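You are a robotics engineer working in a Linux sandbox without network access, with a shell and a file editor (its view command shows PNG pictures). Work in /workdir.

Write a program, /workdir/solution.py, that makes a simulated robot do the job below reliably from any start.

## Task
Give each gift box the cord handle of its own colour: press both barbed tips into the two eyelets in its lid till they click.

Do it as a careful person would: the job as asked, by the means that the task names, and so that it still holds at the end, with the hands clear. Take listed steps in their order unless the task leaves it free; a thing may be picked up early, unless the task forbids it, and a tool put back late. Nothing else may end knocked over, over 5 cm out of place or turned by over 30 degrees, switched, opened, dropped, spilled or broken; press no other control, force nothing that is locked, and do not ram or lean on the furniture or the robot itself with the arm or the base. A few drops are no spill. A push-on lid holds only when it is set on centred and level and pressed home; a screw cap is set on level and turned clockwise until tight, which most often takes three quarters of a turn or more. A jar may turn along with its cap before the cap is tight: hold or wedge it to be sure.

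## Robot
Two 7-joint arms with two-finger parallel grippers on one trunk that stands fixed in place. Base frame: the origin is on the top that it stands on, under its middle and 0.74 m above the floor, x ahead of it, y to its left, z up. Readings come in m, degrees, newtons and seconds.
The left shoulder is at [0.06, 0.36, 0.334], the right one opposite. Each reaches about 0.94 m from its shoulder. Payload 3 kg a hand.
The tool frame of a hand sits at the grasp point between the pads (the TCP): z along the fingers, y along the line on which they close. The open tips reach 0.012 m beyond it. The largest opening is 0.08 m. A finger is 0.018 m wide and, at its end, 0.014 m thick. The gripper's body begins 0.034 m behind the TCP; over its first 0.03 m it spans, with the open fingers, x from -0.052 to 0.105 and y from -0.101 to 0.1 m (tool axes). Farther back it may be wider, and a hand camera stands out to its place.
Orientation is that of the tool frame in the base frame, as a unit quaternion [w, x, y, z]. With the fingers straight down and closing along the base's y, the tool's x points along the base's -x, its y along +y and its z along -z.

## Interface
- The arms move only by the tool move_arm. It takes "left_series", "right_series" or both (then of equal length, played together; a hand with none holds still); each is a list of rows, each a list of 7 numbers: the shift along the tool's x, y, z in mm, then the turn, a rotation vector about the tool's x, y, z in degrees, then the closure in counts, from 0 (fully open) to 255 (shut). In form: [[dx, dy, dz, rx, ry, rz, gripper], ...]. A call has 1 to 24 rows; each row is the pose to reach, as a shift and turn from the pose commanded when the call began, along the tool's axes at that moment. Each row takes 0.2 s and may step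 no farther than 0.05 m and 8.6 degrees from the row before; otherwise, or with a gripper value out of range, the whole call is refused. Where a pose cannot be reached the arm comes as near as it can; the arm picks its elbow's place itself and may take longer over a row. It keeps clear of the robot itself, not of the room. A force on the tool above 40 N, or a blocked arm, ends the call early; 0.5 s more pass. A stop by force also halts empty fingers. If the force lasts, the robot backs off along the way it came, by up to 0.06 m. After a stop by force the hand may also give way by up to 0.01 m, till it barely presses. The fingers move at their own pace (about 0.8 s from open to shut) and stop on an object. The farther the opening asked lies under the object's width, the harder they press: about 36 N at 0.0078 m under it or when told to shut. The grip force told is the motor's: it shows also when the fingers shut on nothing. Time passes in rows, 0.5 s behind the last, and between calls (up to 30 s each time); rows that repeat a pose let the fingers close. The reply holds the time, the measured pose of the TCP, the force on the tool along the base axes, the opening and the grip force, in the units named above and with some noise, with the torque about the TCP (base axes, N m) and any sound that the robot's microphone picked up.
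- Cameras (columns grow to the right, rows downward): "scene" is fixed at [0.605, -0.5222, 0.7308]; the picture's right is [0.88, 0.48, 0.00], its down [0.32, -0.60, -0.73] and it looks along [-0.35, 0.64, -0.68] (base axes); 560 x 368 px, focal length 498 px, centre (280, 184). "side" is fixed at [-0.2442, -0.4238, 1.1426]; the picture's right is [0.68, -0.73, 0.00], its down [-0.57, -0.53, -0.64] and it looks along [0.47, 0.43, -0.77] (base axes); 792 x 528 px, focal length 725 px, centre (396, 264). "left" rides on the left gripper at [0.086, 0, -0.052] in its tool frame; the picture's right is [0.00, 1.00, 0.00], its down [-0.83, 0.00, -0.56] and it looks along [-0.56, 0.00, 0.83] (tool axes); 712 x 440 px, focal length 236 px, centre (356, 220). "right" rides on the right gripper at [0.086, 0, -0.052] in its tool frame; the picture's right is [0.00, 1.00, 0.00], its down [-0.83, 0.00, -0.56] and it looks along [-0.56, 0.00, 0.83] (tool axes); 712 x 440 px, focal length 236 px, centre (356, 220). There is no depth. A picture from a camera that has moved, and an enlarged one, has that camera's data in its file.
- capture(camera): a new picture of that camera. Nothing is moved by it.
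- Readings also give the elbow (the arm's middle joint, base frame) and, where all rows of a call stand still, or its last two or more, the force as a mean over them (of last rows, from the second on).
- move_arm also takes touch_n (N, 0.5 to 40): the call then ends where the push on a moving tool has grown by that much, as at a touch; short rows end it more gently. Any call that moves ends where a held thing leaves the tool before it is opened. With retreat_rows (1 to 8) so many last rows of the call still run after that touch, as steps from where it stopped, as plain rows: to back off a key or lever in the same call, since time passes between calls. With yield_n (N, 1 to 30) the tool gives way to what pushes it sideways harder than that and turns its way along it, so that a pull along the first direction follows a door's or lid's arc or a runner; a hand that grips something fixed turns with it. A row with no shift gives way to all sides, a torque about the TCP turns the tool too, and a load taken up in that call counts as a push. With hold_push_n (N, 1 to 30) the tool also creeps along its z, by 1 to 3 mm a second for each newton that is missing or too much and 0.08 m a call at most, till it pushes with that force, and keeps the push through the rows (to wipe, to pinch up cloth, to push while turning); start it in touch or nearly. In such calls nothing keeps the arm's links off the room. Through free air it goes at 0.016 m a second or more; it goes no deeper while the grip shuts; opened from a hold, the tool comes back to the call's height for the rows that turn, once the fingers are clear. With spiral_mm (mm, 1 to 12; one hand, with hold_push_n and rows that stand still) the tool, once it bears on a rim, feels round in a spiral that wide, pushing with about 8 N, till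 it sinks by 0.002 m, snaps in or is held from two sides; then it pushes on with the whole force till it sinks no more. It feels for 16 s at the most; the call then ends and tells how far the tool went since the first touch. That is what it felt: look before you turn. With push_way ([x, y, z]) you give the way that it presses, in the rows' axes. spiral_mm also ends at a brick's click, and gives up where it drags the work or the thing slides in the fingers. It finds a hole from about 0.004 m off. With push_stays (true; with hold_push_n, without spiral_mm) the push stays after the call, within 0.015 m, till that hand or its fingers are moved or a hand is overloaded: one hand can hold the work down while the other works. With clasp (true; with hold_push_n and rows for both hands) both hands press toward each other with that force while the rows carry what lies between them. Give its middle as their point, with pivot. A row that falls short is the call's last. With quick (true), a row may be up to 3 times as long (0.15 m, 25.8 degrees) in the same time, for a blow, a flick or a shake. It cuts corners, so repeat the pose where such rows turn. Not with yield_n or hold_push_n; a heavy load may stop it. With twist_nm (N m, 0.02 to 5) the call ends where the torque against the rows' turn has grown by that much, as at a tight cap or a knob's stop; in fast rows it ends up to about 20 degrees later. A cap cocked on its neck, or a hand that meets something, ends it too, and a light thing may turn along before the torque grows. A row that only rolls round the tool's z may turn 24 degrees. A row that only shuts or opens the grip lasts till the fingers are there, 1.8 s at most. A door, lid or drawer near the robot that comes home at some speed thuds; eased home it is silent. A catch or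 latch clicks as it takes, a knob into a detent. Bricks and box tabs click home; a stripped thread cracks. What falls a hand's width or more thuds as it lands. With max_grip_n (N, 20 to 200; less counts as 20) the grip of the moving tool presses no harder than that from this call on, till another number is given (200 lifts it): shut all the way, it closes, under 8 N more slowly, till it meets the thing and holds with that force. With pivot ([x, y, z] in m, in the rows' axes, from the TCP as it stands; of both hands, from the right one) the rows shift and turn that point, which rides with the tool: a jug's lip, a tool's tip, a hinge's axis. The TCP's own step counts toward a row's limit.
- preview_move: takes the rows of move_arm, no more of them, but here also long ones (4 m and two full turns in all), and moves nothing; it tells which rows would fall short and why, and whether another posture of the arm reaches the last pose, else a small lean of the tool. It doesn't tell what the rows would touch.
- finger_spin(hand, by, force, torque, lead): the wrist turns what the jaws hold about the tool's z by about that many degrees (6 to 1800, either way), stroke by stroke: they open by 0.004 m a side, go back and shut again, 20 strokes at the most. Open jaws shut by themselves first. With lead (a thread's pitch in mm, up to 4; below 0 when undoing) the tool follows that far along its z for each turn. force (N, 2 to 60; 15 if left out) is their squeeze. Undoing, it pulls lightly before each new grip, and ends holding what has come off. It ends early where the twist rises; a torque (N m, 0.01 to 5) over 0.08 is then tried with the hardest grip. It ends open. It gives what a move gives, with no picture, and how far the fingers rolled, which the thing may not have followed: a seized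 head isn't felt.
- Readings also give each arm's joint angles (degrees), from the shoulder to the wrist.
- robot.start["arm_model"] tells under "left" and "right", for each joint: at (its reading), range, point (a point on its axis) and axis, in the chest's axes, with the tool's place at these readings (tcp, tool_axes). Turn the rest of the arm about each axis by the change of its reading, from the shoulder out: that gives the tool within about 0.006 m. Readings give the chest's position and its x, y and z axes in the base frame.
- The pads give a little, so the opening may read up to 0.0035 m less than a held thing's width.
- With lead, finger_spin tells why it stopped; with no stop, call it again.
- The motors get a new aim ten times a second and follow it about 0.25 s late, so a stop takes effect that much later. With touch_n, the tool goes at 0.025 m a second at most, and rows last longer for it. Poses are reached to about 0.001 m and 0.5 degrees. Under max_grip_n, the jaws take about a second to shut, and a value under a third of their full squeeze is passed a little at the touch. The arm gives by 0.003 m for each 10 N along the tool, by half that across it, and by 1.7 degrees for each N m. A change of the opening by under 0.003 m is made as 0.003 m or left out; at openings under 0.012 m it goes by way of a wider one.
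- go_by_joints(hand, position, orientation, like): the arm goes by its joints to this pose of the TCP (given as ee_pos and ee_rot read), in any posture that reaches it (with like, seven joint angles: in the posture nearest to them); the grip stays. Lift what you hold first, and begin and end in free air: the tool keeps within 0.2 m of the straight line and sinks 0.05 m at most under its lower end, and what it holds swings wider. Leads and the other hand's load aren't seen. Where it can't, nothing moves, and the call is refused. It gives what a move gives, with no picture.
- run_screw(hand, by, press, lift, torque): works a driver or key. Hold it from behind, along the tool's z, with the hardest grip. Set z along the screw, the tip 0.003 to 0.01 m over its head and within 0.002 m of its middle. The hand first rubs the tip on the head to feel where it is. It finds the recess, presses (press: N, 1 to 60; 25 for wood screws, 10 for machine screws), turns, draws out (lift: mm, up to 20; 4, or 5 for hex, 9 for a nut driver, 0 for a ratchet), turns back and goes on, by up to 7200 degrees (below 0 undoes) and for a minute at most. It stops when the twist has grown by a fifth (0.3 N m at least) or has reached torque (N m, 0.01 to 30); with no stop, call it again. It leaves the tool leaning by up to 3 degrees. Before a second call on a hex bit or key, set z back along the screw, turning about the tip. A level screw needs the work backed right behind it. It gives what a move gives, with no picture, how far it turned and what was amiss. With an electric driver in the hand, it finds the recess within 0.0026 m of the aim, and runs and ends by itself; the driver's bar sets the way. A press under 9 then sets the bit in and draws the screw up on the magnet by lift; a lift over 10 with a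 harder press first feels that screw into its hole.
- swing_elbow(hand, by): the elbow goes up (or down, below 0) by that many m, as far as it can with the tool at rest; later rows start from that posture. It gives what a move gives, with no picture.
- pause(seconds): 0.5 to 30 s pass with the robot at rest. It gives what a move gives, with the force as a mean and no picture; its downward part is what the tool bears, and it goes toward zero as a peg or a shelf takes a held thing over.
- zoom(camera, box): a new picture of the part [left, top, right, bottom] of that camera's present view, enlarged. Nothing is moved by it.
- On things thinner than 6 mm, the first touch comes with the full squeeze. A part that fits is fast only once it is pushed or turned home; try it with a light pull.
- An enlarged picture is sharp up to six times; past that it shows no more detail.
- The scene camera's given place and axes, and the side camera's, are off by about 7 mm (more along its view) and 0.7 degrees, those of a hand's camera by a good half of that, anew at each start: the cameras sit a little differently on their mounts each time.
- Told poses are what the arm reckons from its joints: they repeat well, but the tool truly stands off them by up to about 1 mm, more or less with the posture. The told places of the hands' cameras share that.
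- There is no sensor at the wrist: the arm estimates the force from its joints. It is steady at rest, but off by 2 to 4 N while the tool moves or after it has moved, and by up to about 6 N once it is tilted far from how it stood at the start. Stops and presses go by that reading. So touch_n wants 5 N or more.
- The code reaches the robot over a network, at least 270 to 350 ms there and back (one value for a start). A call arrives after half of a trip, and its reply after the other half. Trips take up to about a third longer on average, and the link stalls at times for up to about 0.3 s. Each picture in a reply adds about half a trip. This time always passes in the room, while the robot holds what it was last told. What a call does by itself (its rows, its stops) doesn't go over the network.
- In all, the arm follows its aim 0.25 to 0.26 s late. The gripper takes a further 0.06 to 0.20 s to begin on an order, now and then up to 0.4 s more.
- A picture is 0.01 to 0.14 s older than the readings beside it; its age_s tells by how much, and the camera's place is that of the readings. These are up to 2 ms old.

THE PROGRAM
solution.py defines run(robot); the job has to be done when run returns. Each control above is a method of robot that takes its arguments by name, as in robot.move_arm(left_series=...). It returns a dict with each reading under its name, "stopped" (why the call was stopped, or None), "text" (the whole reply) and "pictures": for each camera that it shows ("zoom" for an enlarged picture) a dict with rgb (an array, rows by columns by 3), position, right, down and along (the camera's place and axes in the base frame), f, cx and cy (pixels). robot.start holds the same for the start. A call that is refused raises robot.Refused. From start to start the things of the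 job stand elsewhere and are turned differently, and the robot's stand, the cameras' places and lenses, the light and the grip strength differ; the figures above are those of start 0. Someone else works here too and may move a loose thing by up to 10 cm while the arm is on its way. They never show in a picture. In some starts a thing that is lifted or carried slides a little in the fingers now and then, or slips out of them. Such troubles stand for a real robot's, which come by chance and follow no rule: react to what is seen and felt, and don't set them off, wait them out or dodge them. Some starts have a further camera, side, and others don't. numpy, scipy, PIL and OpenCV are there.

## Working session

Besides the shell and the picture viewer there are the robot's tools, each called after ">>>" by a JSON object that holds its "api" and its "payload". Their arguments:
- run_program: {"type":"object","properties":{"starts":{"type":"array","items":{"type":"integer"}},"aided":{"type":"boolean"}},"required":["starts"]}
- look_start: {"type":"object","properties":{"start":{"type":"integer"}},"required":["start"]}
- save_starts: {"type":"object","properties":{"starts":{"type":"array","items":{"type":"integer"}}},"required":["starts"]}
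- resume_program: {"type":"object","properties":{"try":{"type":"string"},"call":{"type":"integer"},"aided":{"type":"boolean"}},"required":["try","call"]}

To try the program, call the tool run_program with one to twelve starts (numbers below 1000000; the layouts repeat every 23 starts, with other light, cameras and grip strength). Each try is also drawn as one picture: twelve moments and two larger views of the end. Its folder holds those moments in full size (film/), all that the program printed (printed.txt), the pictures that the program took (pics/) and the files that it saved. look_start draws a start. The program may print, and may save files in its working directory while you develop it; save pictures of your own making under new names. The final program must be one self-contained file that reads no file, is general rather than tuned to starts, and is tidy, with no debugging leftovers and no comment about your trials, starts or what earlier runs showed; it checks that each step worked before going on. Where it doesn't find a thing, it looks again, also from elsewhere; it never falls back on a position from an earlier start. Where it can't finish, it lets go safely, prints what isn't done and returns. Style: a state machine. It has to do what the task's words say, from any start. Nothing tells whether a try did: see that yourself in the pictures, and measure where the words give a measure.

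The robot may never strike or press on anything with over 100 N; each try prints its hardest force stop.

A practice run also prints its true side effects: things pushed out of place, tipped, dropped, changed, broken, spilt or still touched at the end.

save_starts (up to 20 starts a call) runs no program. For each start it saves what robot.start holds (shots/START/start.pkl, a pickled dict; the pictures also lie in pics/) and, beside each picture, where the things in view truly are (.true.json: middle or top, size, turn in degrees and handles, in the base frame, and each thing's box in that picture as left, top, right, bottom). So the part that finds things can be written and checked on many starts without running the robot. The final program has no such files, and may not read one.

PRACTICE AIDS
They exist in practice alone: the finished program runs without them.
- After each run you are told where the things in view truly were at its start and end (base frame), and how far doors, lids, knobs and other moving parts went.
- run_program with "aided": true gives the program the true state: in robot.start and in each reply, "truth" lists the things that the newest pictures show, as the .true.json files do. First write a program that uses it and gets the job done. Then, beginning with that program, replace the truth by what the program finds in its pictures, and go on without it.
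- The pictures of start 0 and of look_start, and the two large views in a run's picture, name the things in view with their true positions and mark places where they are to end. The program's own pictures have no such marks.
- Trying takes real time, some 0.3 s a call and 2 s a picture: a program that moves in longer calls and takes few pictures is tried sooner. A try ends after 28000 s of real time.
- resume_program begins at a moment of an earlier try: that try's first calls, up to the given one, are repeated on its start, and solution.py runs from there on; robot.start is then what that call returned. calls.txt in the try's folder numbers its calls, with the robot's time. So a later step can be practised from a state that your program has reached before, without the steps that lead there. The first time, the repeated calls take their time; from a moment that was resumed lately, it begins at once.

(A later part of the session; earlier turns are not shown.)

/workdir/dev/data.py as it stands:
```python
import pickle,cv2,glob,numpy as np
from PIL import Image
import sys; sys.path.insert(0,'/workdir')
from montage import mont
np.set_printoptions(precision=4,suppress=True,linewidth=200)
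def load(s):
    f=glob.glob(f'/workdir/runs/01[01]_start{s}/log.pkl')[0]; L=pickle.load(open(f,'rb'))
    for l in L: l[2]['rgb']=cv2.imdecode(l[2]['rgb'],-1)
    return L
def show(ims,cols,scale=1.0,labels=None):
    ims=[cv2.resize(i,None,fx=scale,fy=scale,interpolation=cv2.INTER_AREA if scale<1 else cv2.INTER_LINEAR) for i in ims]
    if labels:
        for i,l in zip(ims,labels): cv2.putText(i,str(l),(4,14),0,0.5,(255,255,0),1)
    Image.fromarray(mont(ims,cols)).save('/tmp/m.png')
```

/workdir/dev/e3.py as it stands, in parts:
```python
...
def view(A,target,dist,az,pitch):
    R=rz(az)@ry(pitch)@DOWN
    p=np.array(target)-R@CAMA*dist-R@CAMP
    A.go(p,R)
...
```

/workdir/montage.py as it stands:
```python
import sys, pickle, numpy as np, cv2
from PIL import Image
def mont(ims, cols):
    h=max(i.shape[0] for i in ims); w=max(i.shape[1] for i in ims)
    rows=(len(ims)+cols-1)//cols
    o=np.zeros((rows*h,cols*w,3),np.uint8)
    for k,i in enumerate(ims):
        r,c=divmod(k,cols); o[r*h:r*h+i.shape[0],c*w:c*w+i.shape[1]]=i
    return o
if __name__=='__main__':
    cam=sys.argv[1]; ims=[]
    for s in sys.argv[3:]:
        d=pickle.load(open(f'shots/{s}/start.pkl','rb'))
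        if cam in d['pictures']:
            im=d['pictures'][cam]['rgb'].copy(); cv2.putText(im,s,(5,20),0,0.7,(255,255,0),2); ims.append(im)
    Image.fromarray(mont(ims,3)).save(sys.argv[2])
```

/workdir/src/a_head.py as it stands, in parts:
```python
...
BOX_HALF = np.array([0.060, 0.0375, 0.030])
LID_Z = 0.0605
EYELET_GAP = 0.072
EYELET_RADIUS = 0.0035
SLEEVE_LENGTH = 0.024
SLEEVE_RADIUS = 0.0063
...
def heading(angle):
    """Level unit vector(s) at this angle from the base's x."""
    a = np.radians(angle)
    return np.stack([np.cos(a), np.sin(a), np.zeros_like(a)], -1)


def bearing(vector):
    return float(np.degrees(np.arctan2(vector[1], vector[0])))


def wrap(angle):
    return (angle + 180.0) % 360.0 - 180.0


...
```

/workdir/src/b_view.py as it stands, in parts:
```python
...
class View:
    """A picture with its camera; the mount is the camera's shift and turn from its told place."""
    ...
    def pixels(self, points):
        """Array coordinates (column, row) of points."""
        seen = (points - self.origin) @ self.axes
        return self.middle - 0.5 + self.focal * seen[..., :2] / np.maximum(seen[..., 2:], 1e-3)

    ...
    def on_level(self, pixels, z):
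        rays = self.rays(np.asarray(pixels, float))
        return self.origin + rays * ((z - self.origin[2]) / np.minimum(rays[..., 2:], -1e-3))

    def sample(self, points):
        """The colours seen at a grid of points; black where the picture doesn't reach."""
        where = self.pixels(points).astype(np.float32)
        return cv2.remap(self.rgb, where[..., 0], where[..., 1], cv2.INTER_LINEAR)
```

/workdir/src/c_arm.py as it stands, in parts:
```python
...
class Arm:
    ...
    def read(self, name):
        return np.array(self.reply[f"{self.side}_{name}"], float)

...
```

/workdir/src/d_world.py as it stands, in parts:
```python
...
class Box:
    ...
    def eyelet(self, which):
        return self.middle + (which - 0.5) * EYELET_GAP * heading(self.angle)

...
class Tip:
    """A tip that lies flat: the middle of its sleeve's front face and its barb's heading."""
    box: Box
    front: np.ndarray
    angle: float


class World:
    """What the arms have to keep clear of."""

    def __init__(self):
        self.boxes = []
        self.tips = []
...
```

View /tmp/m.png

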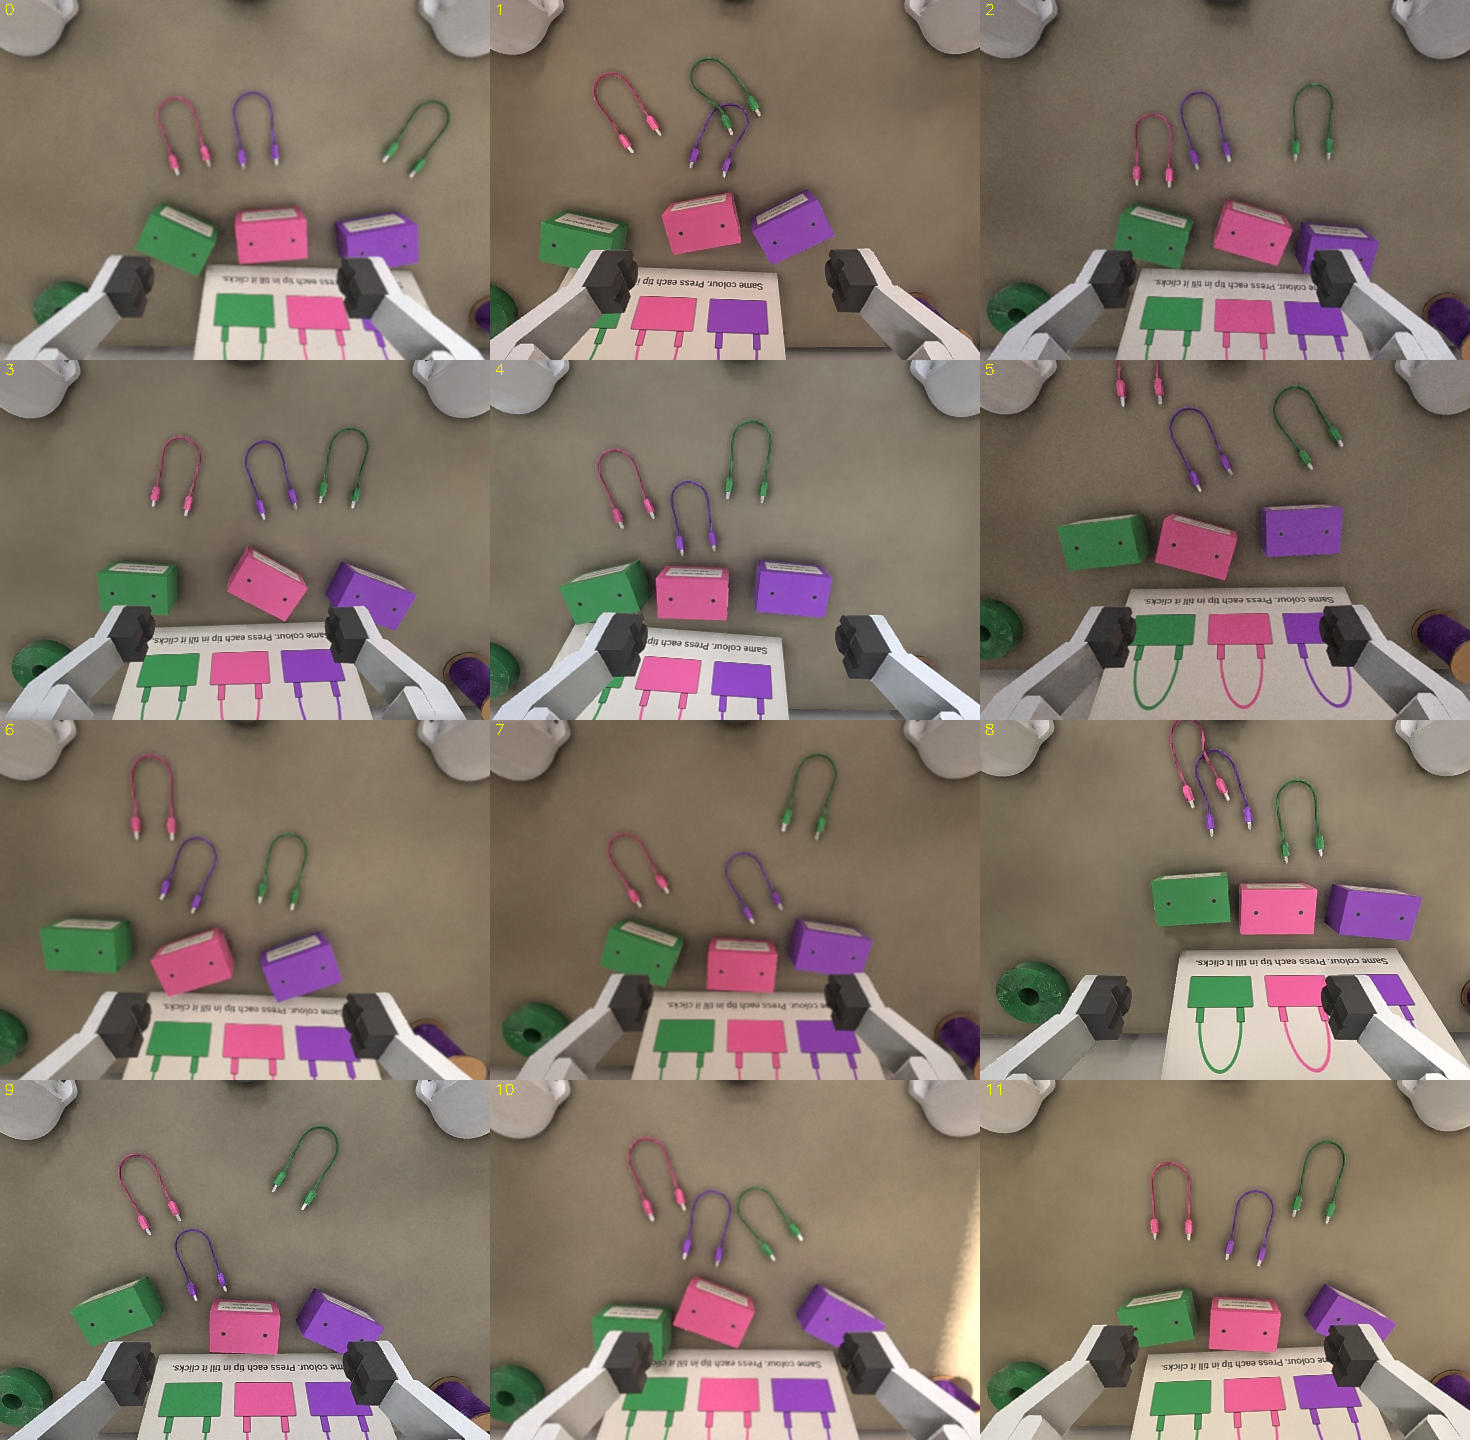

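```bash
cd /workdir; cat >> src/b_view.py <<'EOF'


class Flat:
    """What a view shows of a level square, redrawn as seen from straight above."""

    def __init__(self, view, middle, reach, step):
        ticks = np.arange(-reach, reach + step / 2, step)
        self.step = step
        self.points = middle + np.stack([*np.meshgrid(ticks, ticks, indexing="ij"), np.zeros((len(ticks),) * 2)], -1)
        self.rgb = view.sample(self.points).astype(np.float32)

    def cells(self, points):
        return (points - self.points[0, 0])[..., :2] / self.step

    def at(self, layer, points):
        return map_coordinates(layer, np.moveaxis(self.cells(points), -1, 0), order=1)

    def disc(self, radius):
        size = int(radius / self.step)
        return (np.hypot(*np.mgrid[-size:size + 1, -size:size + 1]) <= radius / self.step).astype(np.uint8)

    def blur(self, layer, sigma):
        return cv2.GaussianBlur(layer.astype(np.float32), (0, 0), sigma / self.step)

    def outline(self, points):
        """The cells inside the convex hull of points."""
        hull = cv2.convexHull(np.round(16 * self.cells(points)[:, ::-1]).clip(-1e6, 1e6).astype(np.int32))
        return cv2.fillConvexPoly(np.zeros(self.rgb.shape[:2], np.uint8), hull, 1, shift=4) > 0

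    def blobs(self, mask, radius):
        """The mask's parts that are thick enough to hold a disc."""
        count, labels = cv2.connectedComponents(cv2.morphologyEx(mask.astype(np.uint8), cv2.MORPH_OPEN,
                                                                 self.disc(radius)))
        return [labels == label for label in range(1, count)]


def colour_plane(rgb):
    """Each colour as a complex number: its angle is the hue and its size the saturation."""
    rgb = rgb.astype(np.float32)
    return rgb @ np.exp(2j * np.pi / 3 * np.arange(3)).astype(np.complex64) / (rgb.max(-1) + 10)


def tint(rgb, hue):
    """How much each colour is of this hue, from 0 to 1."""
    colour = colour_plane(rgb) * np.complex64(np.exp(-1j * np.radians(hue)))
    return np.clip((colour.real - 1.1 * np.abs(colour.imag)) / 0.4, 0.0, 1.0)


def vivid_hues(view):
    """The hues of the strongly coloured things in a view."""
    colour = colour_plane(cv2.blur(view.rgb, (3, 3)))
    counts = np.histogram(np.angle(colour[np.abs(colour) > 0.4], deg=True), 360, (-180, 180))[0]
    counts = gaussian_filter1d(counts.astype(float), 5.0, mode="wrap")
    tallest = np.max([np.roll(counts, shift) for shift in range(-25, 26)], 0)
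    return np.flatnonzero((counts == tallest) & (counts > 0.03 * counts.max())) - 179.5


def polish(score, start, steps):
    """The nearby arguments that give the highest score, and that score."""
    simplex = np.vstack([np.zeros(len(steps)), np.eye(len(steps))])
    best = minimize(lambda change: -score(start + change * steps), simplex[0], method="Nelder-Mead",
                    options={"initial_simplex": simplex, "xatol": 0.03, "fatol": 1e-3})
    return start + best.x * steps, -best.fun


def find_eyelet(view, near, reach):
    """The middle of the pale or dark dot on a lid within reach of a place, or None."""
    flat = Flat(view, near, reach + 0.009, 0.0004)
    chroma = flat.blur(flat.rgb.max(-1) - flat.rgb.min(-1), 0.0005)
    lid = np.median(chroma)
    if lid < 15:
        return None
    lack = np.clip(1 - chroma / lid, 0.0, 1.0)
    dot = flat.disc(0.8 * EYELET_RADIUS)
    round_it = heading(np.arange(0.0, 360.0, 30.0)) * 0.007
    inside = cv2.filter2D(lack, -1, dot / dot.sum())
    within = np.linalg.norm(flat.points - near, axis=-1) < reach
    places = flat.points[within]
    contrast = inside[within] - np.sort(flat.at(lack, places[:, None] + round_it), 1)[:, -2]
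    if contrast.max() < 0.2:
        return None
    middle = places[contrast.argmax()]
    level = 0.4 * flat.at(inside, middle[None])[0]
    for _ in range(3):
        weight = np.clip(lack - level, 0.0, level) * (np.linalg.norm(flat.points - middle, axis=-1) < 0.0058)
        middle = np.average(flat.points.reshape(-1, 3), 0, weight.ravel() + 1e-9)
    return middle


def find_box(view, hue):
    """The box of this hue by its outline, or None."""
    flat = Flat(view, np.array([0.35, 0.0, LID_Z]), 0.52, 0.004)
    found = []
    for blob in flat.blobs(tint(flat.rgb, hue) > 0.5, 0.016):
        if not 0.6 < blob.sum() * flat.step ** 2 / (4 * BOX_HALF[0] * BOX_HALF[1]) < 3.5:
            continue
        middle = flat.points[blob].mean(0)
        near = Flat(view, middle, 0.13, 0.0015)
        parts = near.blobs(tint(near.rgb, hue) > 0.5, 0.004)
        if not parts:
            continue
        shape = max(parts, key=np.sum)

        def match(values):
            corners = Box(hue, np.r_[values[:2], LID_Z], values[2]).corners()
            lid, whole = near.outline(corners[1::2]), near.outline(view.on_level(view.pixels(corners), LID_Z))
            return ((shape & lid).sum() - (shape & ~whole).sum()) / lid.sum()

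        first = max((np.r_[middle[:2], angle] for angle in range(0, 180, 15)), key=match)
        found.append(polish(match, first, np.array([0.008, 0.008, 8.0])))
    values, score = max(found, key=lambda fit: fit[1], default=(None, 0.0))
    return Box(hue, np.r_[values[:2], LID_Z], values[2]) if score > 0.85 else None


def settle_on_eyelets(view, box, reach=0.008):
    """Move a box onto those of its empty eyelets that the view shows, and tell how many they are."""
    seen = {which: find_eyelet(view, box.eyelet(which), reach) for which in (0, 1) if not box.seated[which]}
    seen = {which: place for which, place in seen.items() if place is not None}
    if len(seen) == 2:
        if abs(np.linalg.norm(seen[1] - seen[0]) - EYELET_GAP) > 0.004:
            return 0
        box.angle = bearing(seen[1] - seen[0])
    if seen:
        box.middle = box.middle + np.mean([place - box.eyelet(which) for which, place in seen.items()], 0)
    return len(seen)


def patch(along, across):
    return np.array(list(product(along, across))) / 1000


SLEEVE_SPOTS = patch(np.arange(-18.5, 0, 3.4), (-4.5, -1.5, 1.5, 4.5))
BESIDE_SPOTS = patch(np.arange(-17.0, 0, 3.0), (-8.5, 8.5))
AHEAD_SPOTS = patch((1.5, 4.0), (-4.5, -1.5, 1.5, 4.5))
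BARB_SPOTS = patch((3.0, 5.0, 7.0, 9.0), (-1.0, 1.0))
BESIDE_BARB_SPOTS = patch((4.0, 8.0), (-7.0, 7.0))
CORD_SPOTS = patch((-25.0, -28.0), (0.0,))


def find_tips(view, box, boxes, middle, reach, step):
    """The flat-lying tips of a box's colour in a square of the table, and the places that their cord covers."""
    flat = Flat(view, np.r_[middle[:2], SLEEVE_RADIUS], reach, step)
    colour = tint(flat.rgb, box.hue)
    for other in boxes:
        hidden = flat.outline(view.on_level(view.pixels(other.corners()), SLEEVE_RADIUS))
        colour[cv2.dilate(hidden.astype(np.uint8), flat.disc(0.003)) > 0] = 0.0
    for blob in flat.blobs(colour > 0.5, 0.012):
        colour[cv2.dilate(blob.astype(np.uint8), flat.disc(0.006)) > 0] = 0.0
    soft, light = flat.blur(colour, 0.0007), flat.blur(np.log(flat.rgb.min(-1) + 10), 0.0007)

    def marks(values):
        axes = np.array([heading(values[2]), heading(values[2] + 90.0)])

        def mean(layer, spots):
            return flat.at(layer, np.r_[values[:2], 0.0] + spots @ axes).mean()

        barb = np.clip(mean(light, BARB_SPOTS) - mean(light, BESIDE_BARB_SPOTS), -0.3, 0.6)
        return (mean(soft, SLEEVE_SPOTS), mean(soft, BESIDE_SPOTS), mean(soft, AHEAD_SPOTS),
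                barb, mean(soft, CORD_SPOTS))

    def match(values):
        return np.dot(marks(values), (1.0, -0.6, -0.45, 0.4, 0.1))

    found = []
    for blob in flat.blobs(colour > 0.5, 0.004):
        places = flat.points[blob][:, :2]
        spread = np.linalg.eigh(np.cov(places.T))[1][:, 1]
        order = places[np.argsort(places @ spread)]
        parts = np.array_split(order, int(np.clip(len(order) * step ** 2 / 0.00016, 1, 6)))
        for part in parts:
            first = max((np.r_[part.mean(0) + 0.011 * heading(angle)[:2], angle] for angle in range(0, 360, 15)),
                        key=match)
            found.append(polish(match, first, np.array([0.002, 0.002, 8.0])))
    tips = []
    for values, score in sorted(found, key=lambda fit: -fit[1]):
        tip = Tip(box, np.r_[values[:2], SLEEVE_RADIUS], wrap(values[2]), score)
        if score > 0.55 and marks(values)[3] > 0.08 and all(
                np.linalg.norm(tip.middle - other.middle) > 0.011 for other in tips):
            tips.append(tip)
    return tips, flat.points[colour > 0.35]
EOF
python - <<'EOF'
import re
s=open('/workdir/src/d_world.py').read()
s=s.replace('''    front: np.ndarray
    angle: float

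''','''    front: np.ndarray
    angle: float
    score: float = 0.0

    @property
    def middle(self):
        return self.front - SLEEVE_LENGTH / 2 * heading(self.angle)

''')
open('/workdir/src/d_world.py','w').write(s)
EOF
cat > dev/t1.py <<'EOF'
import sys,time; sys.path.insert(0,'/workdir/dev')
from data import *
for f in('a_head','b_view','c_arm','d_world'): exec(open(f'/workdir/src/{f}.py').read())
for s in range(12):
    L=load(s)
    for side in('right','left'):
        Ls=[l for l in L if l[0]==side]; T=Ls[0][3]; t0=time.time()
        out=[]
        for l in Ls[:5]:
            v=View(l[2],np.zeros(6)); hs=vivid_hues(v); o=''
            for h in hs:
                b=find_box(v,h)
                if b is None: o+='-'; continue
                m0=b.middle.copy(); a0=b.angle; n=settle_on_eyelets(v,b)
                e=min(np.linalg.norm(b.middle[:2]-t['centre'][:2]) for t in T if 'gift' in t['name'])
                o+=str(n) if e<0.012 else 'X'
                if n==2 and (np.linalg.norm(m0-b.middle)>0.003 or abs(wrap(a0-b.angle))>3): o+='(%.0f,%.0f)'%(np.linalg.norm(m0-b.middle)*1000,wrap(a0-b.angle))
            out.append(o)
        print(s,side,hs,out,round(time.time()-t0,1))
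EOF
python dev/t1.py
```

```text
0 right [-80.5 -23.5 132.5] ['-2-2', '222(5,1)', '2(3,0)22', '222', '22-'] 0.6
0 left [-84.5 -26.5 134.5] ['-2-2', '2(4,0)22(4,-0)', '222', '222(4,0)', '22-'] 0.6
1 right [-79.5 -23.5 131.5] ['222(4,1)', '2(4,-0)22(5,1)', '-22', '2(3,-0)22(3,-0)', '222(4,0)'] 0.5
1 left [-74.5 -18.5 127.5] ['22X', '2(3,-0)2X2(5,0)', '-22', '222', '2(3,-1)22'] 0.6
2 right [-82.5 -25.5 134.5] ['-22(4,-1)', '2(5,-0)22(5,-0)', '222', '2(3,-0)22(3,0)', '22-'] 0.6
2 left [-86.5 -28.5 137.5] ['-22', '2(5,-0)22(4,0)', '222', '222', '22-'] 0.6
3 right [-81.5 -24.5 132.5] ['222(3,-0)', '222(3,-0)', '-2-', '222(3,-0)', '22-'] 0.6
3 left [-82.5 -24.5 133.5] ['2(3,-0)22(5,-0)', '2(5,1)2(5,-1)-', '2(4,0)2-', '2(4,-0)22(5,-1)', '2(3,1)2-'] 0.6
4 right [-85.5 -27.5 135.5] ['222', '222(4,-0)', '222', '222', '222'] 0.6
4 left [-81.5 -23.5 132.5] ['222(4,0)', '222(6,-0)', '-22', '222(4,1)', '222(4,-0)'] 0.6
5 right [-81.5 -24.5 133.5] ['222(3,-0)', '2(4,-0)2(3,-1)2(6,-0)', '-22', '2(3,-0)22(4,-2)', '222(4,0)'] 0.6
5 left [-79.5 -21.5 131.5] ['22-2', '2(4,0)22(5,0)', '-22', '222', '222(3,0)'] 0.6
6 right [-78.5 -19.5 129.5] ['X2-2', 'XXX', 'X22(3,-1)', '222', '22X'] 0.6
6 left [-73.5 -17.5 126.5] ['222(5,-0)', '2(6,-1)2X2(7,-0)', '2(4,0)2-', '2(4,0)22(4,0)', '22-'] 0.6
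7 right [-83.5 -23.5 132.5] ['222', '222(3,-0)', '-22', '222(4,0)', '222(3,-0)'] 0.6
7 left [-74.5 -17.5 126.5] ['2(3,-0)2-2(4,-0)', '2(6,-0)2-2(5,0)', '2(4,-0)22', '2(4,-2)22(5,-0)', '22-'] 0.6
8 right [-79.5 -22.5 131.5] ['22-2', '222', '222', '222', '222(4,-1)'] 0.6
8 left [-90.5 -31.5 139.5] ['222', '2(6,-0)22(3,-1)', '222', '222', '222'] 0.6
9 right [-86.5 -27.5 135.5] ['-22(5,-1)', '22X', '2(3,0)2-', '222(5,1)', '222(5,1)'] 0.6
9 left [-85.5 -25.5 134.5] ['-22', '222', '22-', '222', '22-'] 0.6
10 right [-76.5 -20.5 129.5] ['-2X', '222(5,0)', '222', '222', '222(3,-1)'] 0.6
10 left [-73.5 -17.5 127.5] ['-2--', '2(3,0)22(5,-0)', '-22', '222(5,-0)', '2(3,-0)22(5,-0)'] 0.6
11 right [-73.5 -18.5 126.5] ['-2-1', '22-2(5,1)', '222', '222', '22-'] 0.6
11 left [-74.5 -18.5 126.5] ['-2-1', '2(6,-0)2-2(5,-0)', '2(3,0)22', '222', '22-'] 0.6
```

```bash
cd /workdir; cat >> src/b_view.py <<'EOF'


def fit_mount(views, eyelets):
    """The camera's shift and turn that make these views agree on the eyelets, or None if they show too few."""
    sightings = []
    for view in views:
        seen = {k: find_eyelet(view, eyelet, 0.018) for k, eyelet in enumerate(eyelets)}
        seen = {k: view.pixels(place) for k, place in seen.items() if place is not None}
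        if seen:
            sightings.append((view.picture, list(seen), np.array(list(seen.values()))))
    if len(sightings) < 4:
        return None

    def misses(values):
        mount, places = values[:6], values[6:].reshape(-1, 2)
        parts = [(View(picture, mount).on_level(pixels, LID_Z)[:, :2] - places[which]).ravel() / 0.0003
                 for picture, which, pixels in sightings]
        return np.concatenate(parts + [mount / np.repeat([0.004, 0.008], 3), (places - eyelets[:, :2]).ravel() / 0.02])

    values = np.r_[np.zeros(6), eyelets[:, :2].ravel()]
    for scale in (10.0, 1.0):
        fit = least_squares(misses, values, loss="cauchy", f_scale=scale, x_scale=0.001)
        values = fit.x
    return values[:6] if np.median(np.abs(fit.fun)) < 2.0 else None
EOF
cat > dev/t2.py <<'EOF'
import sys,time; sys.path.insert(0,'/workdir/dev')
from data import *
for f in('a_head','b_view','c_arm','d_world'): exec(open(f'/workdir/src/{f}.py').read())
M={}
for s in range(12):
    L=load(s); EE=[]
    for side in('right','left'):
        Ls=[l for l in L if l[0]==side]; T=Ls[0][3]; t0=time.time()
        vs=[View(l[2],np.zeros(6)) for l in Ls[:5]]
        boxes=[find_box(vs[3],h) or find_box(vs[1],h) or find_box(vs[2],h) for h in vivid_hues(vs[0])]; boxes=[b for b in boxes if b]
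        E=np.array([b.eyelet(k) for b in boxes for k in(0,1)])
        m=fit_mount(vs,E); M[s,side]=m
        vs=[View(l[2],m) for l in Ls[:5]]
        P=np.array([[ (lambda p: p if p is not None else [np.nan]*3)(find_eyelet(v,e,0.018)) for e in E] for v in vs])
        mu=np.nanmean(P,0); sd=np.sqrt(np.nanmean((P-mu)[...,:2]**2)); 
        gaps=np.linalg.norm(mu[::2]-mu[1::2],axis=1); cen=(mu[::2]+mu[1::2])/2
        err=[min((c[:2]-t['centre'][:2] for t in T if 'gift' in t['name']),key=np.linalg.norm) for c in cen]
        for b in boxes:
            for v in vs[1:]: settle_on_eyelets(v,b,0.015)
        te=[]
        for b in boxes:
            tips,cord=find_tips(vs[0],b,boxes,np.array([0.15,0,0]),0.4,0.0015)
            for t in tips:
                tt=min((x for x in T if 'tip' in x['name']),key=lambda x:np.linalg.norm(t.front-0.006*heading(t.angle)-x['centre']))
                d=t.front-0.006*heading(t.angle)-tt['centre']; te.append('%.2f/%.0f,%.0f,%.0f'%(t.score,d@heading(t.angle)*1000,d@heading(t.angle+90)*1000,wrap(t.angle-tt['yaw']-90)))
            te.append('|')
        print(s,side[0],(m[:3]*1000).round(1),np.degrees(m[3:]).round(2),'n',np.isfinite(P[...,0]).sum(),'sd %.2f'%(sd*1000),(gaps*1000).round(1),(np.mean(err,0)*1000).round(1),round(time.time()-t0,1)); print('     ',' '.join(te))
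pickle.dump(M,open('/workdir/dev/mounts.pkl','wb'))
EOF
python dev/t2.py
```

```text
0 r [-0.2 -2.4  1.5] [-0.48 -0.02 -0.33] n 28 sd 0.12 [72.  72.1 71.9] [ 0.6 -0.6] 1.0
      1.15/1,-1,-1 1.06/1,-0,-1 | 0.98/3,0,-1 0.98/2,-0,-1 | 1.02/-0,1,-1 1.02/0,1,-0 |
0 l [ 2.9  0.1 -1.5] [-0.2  -0.46  0.09] n 28 sd 0.16 [71.8 71.9 72. ] [-0.2  0.7] 1.0
      1.22/1,1,-0 1.22/1,1,-1 | 1.14/2,2,0 1.11/2,2,-0 | 1.15/-1,1,0 1.10/-1,1,-1 |
1 r [-2.8 -0.2 -1.9] [-0.21  0.14  0.65] n 29 sd 0.21 [71.9 71.9 72. ] [ 0.4 -1.5] 1.0
      1.21/2,-2,-1 1.21/2,-1,2 | 0.96/1,-1,2 0.95/0,-0,1 | 1.13/0,-1,1 1.12/-0,-1,-0 |
1 l [1.7 3.2 2.2] [0.18 0.15 0.24] n 28 sd 0.23 [72.  72.  71.9] [0.4 1.7] 1.0
      1.23/1,2,-2 1.21/0,1,-2 | 0.99/2,1,-1 0.98/2,2,1 | 1.16/1,2,-0 1.12/0,2,0 |
2 r [ 0.5 -0.3 -3.9] [0.06 0.28 0.08] n 27 sd 0.16 [72.1 72.  71.8] [-0.5 -0.7] 1.0
      1.19/0,-0,0 1.18/0,0,2 | 1.00/2,-1,-2 0.98/4,-0,-3 | 1.06/-0,0,2 1.06/-0,0,3 |
2 l [-1.   1.5 -0.3] [-0.41  0.25  0.24] n 27 sd 0.17 [71.8 71.8 71.8] [-0.3 -0.9] 1.0
      1.11/1,-0,1 1.09/2,-1,-3 | 1.02/2,-1,-1 1.02/3,-0,-3 | 1.12/0,-0,2 1.10/0,-0,2 |
3 r [ 1.7 -3.  -1.9] [ 0.2  -0.05  0.  ] n 28 sd 0.26 [72.2 72.1 72. ] [0.4 0.7] 1.0
      1.21/1,1,2 1.20/1,-0,1 | 1.06/2,1,-1 1.06/2,-0,0 | 1.13/0,0,1 1.10/0,1,0 |
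3 l [ 2.9  0.9 -7.2] [-0.2  -0.17 -0.13] n 28 sd 0.19 [72.  72.  72.2] [-1.   0.8] 1.0
      1.19/1,0,-1 1.18/0,1,1 | 1.08/1,0,-1 1.06/1,-0,-3 | 1.10/-1,1,1 1.10/-1,1,2 |
4 r [-1.6  0.4  4.3] [ 0.15 -0.36 -0.43] n 30 sd 0.14 [72.1 72.  72. ] [-0.3 -0.3] 1.0
      1.18/0,0,-1 1.14/2,0,-1 | 1.05/1,1,-1 1.03/0,0,-1 | 1.07/-0,1,2 1.06/-1,1,0 |
4 l [ 3.4 -1.3 -4.5] [ 0.24 -0.33 -0.33] n 29 sd 0.19 [71.9 72.  72. ] [ 1.5 -0.4] 1.0
      1.20/2,-0,-1 1.19/3,0,-4 | 1.04/2,-0,0 1.00/3,-1,-3 | 1.08/1,1,0 1.01/0,0,-1 |
5 r [ 3.4 -0.2 -4.4] [-0.14 -0.08  0.45] n 29 sd 0.20 [72.  72.1 72. ] [-0.1 -0.6] 1.0
      1.19/-1,-0,1 1.15/0,1,1 0.74/-356,-217,149 | 1.08/-1,-0,-2 1.04/-0,0,-2 | 1.15/0,0,1 1.09/0,1,3 |
5 l [-1.   4.2  0.3] [0.05 0.15 0.49] n 29 sd 0.37 [72.  71.8 71.6] [-0.   1.9] 1.0
      1.21/1,2,1 1.21/1,2,0 0.57/175,384,-65 | 1.08/-1,3,-2 1.02/0,3,-1 | 1.13/2,2,2 1.11/2,2,2 |
6 r [-0.3 -5.1  6.2] [ 0.46 -0.16 -0.11] n 30 sd 0.17 [71.9 71.8 71.7] [0.2 0.3] 1.1
      1.19/2,0,1 1.18/2,1,1 | 1.00/1,1,-1 0.96/2,1,-2 | 1.04/-1,1,1 1.03/-1,0,-1 |
6 l [-0.1  1.1 -4.9] [-0.06 -0.13 -0.09] n 29 sd 0.18 [71.9 72.  72.2] [ 0. -1.] 1.0
      1.20/2,-1,0 1.20/2,-0,-1 | 1.05/1,-0,1 1.01/1,-1,1 | 1.07/-0,-0,3 1.06/-0,-1,-1 |
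7 r [ 1.  -3.9 -3.4] [ 0.24  0.29 -0.22] n 29 sd 0.17 [71.9 71.9 71.7] [0.6 0.1] 1.0
      1.15/2,0,2 1.11/2,-1,-1 | 0.96/2,1,1 0.91/2,-0,-1 | 1.07/-0,1,1 1.04/0,0,1 |
7 l [-1.4 -2.6 -6.2] [-0.39  0.14  0.17] n 29 sd 0.11 [72. 72. 72.] [-0.7 -0.5] 1.1
      1.16/0,0,-1 1.14/0,-0,-1 | 0.91/1,1,-0 0.89/1,2,-0 0.61/23,-3,-172 | 1.06/-2,0,1 1.04/-3,-0,-1 |
8 r [-0.   0.2  5. ] [-0.01  0.02  0.05] n 30 sd 0.10 [72.1 72.1 72. ] [-0.3  0.3] 1.0
      1.24/-1,1,1 1.23/-1,1,2 | 1.13/0,1,2 1.09/0,1,1 | 1.15/-1,0,-0 1.08/0,0,-1 |
8 l [-3.6  4.6 -1.2] [ 0.37 -0.04  0.87] n 30 sd 0.18 [71.8 71.9 71.9] [-0.3 -1.1] 1.0
      1.12/-0,-0,-1 1.11/-1,-0,1 | 1.09/0,-0,1 1.06/-0,0,0 | 1.11/1,-1,-1 1.11/0,-1,-0 |
9 r [-0.7 -2.1 -6.6] [-0.26 -0.09 -0.56] n 29 sd 0.28 [72.1 72.  72. ] [-1.   0.1] 1.0
      1.13/1,1,0 1.09/2,1,1 | 1.03/0,1,-2 0.96/1,1,2 | 1.10/-1,-1,-3 1.07/-1,0,-0 |
9 l [-1.3 -0.4  1.9] [ 0.58 -0.02  0.13] n 26 sd 0.31 [72.1 72.1 72. ] [0.3 0.1] 1.0
      1.20/2,0,-0 1.18/3,-0,-1 | 1.11/1,0,2 1.06/2,-0,-1 | 1.15/-0,-0,-1 1.11/-0,1,-1 |
10 r [-3.4  0.6  3.4] [-0.01 -0.36 -0.01] n 27 sd 0.24 [71.9 71.9 71.9] [0.4 0. ] 1.0
      1.18/2,0,2 1.18/2,0,-1 | 0.98/2,1,1 0.96/1,-0,-0 | 1.02/1,-0,0 0.99/-0,-0,0 |
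10 l [ 1.2 -3.1 -6.3] [ 0.24 -0.41  0.2 ] n 26 sd 0.15 [71.8 71.8 71.8] [-0.8 -0.4] 1.0
      1.23/0,-0,1 1.21/1,-0,0 | 1.02/1,0,-3 1.02/1,0,-1 | 1.06/-1,0,1 1.05/-1,0,0 |
11 r [-1.5  3.   4.2] [-0.32 -0.04 -0.04] n 28 sd 0.12 [72. 72. 72.] [-0.2 -0.6] 1.0
      1.21/-0,-0,-1 1.17/0,-0,-0 | 1.09/1,1,1 1.07/1,-0,-2 | 1.12/-1,-0,1 1.09/-1,-0,0 |
11 l [-2.6  4.6  2.1] [-0.04  0.07  0.2 ] n 28 sd 0.18 [72.1 72.1 72. ] [ 0.9 -0.8] 1.0
      1.19/1,0,-1 1.18/2,-0,1 | 1.07/2,-0,-1 1.07/2,-0,1 | 1.13/0,-0,-1 1.10/0,-1,-2 |
```

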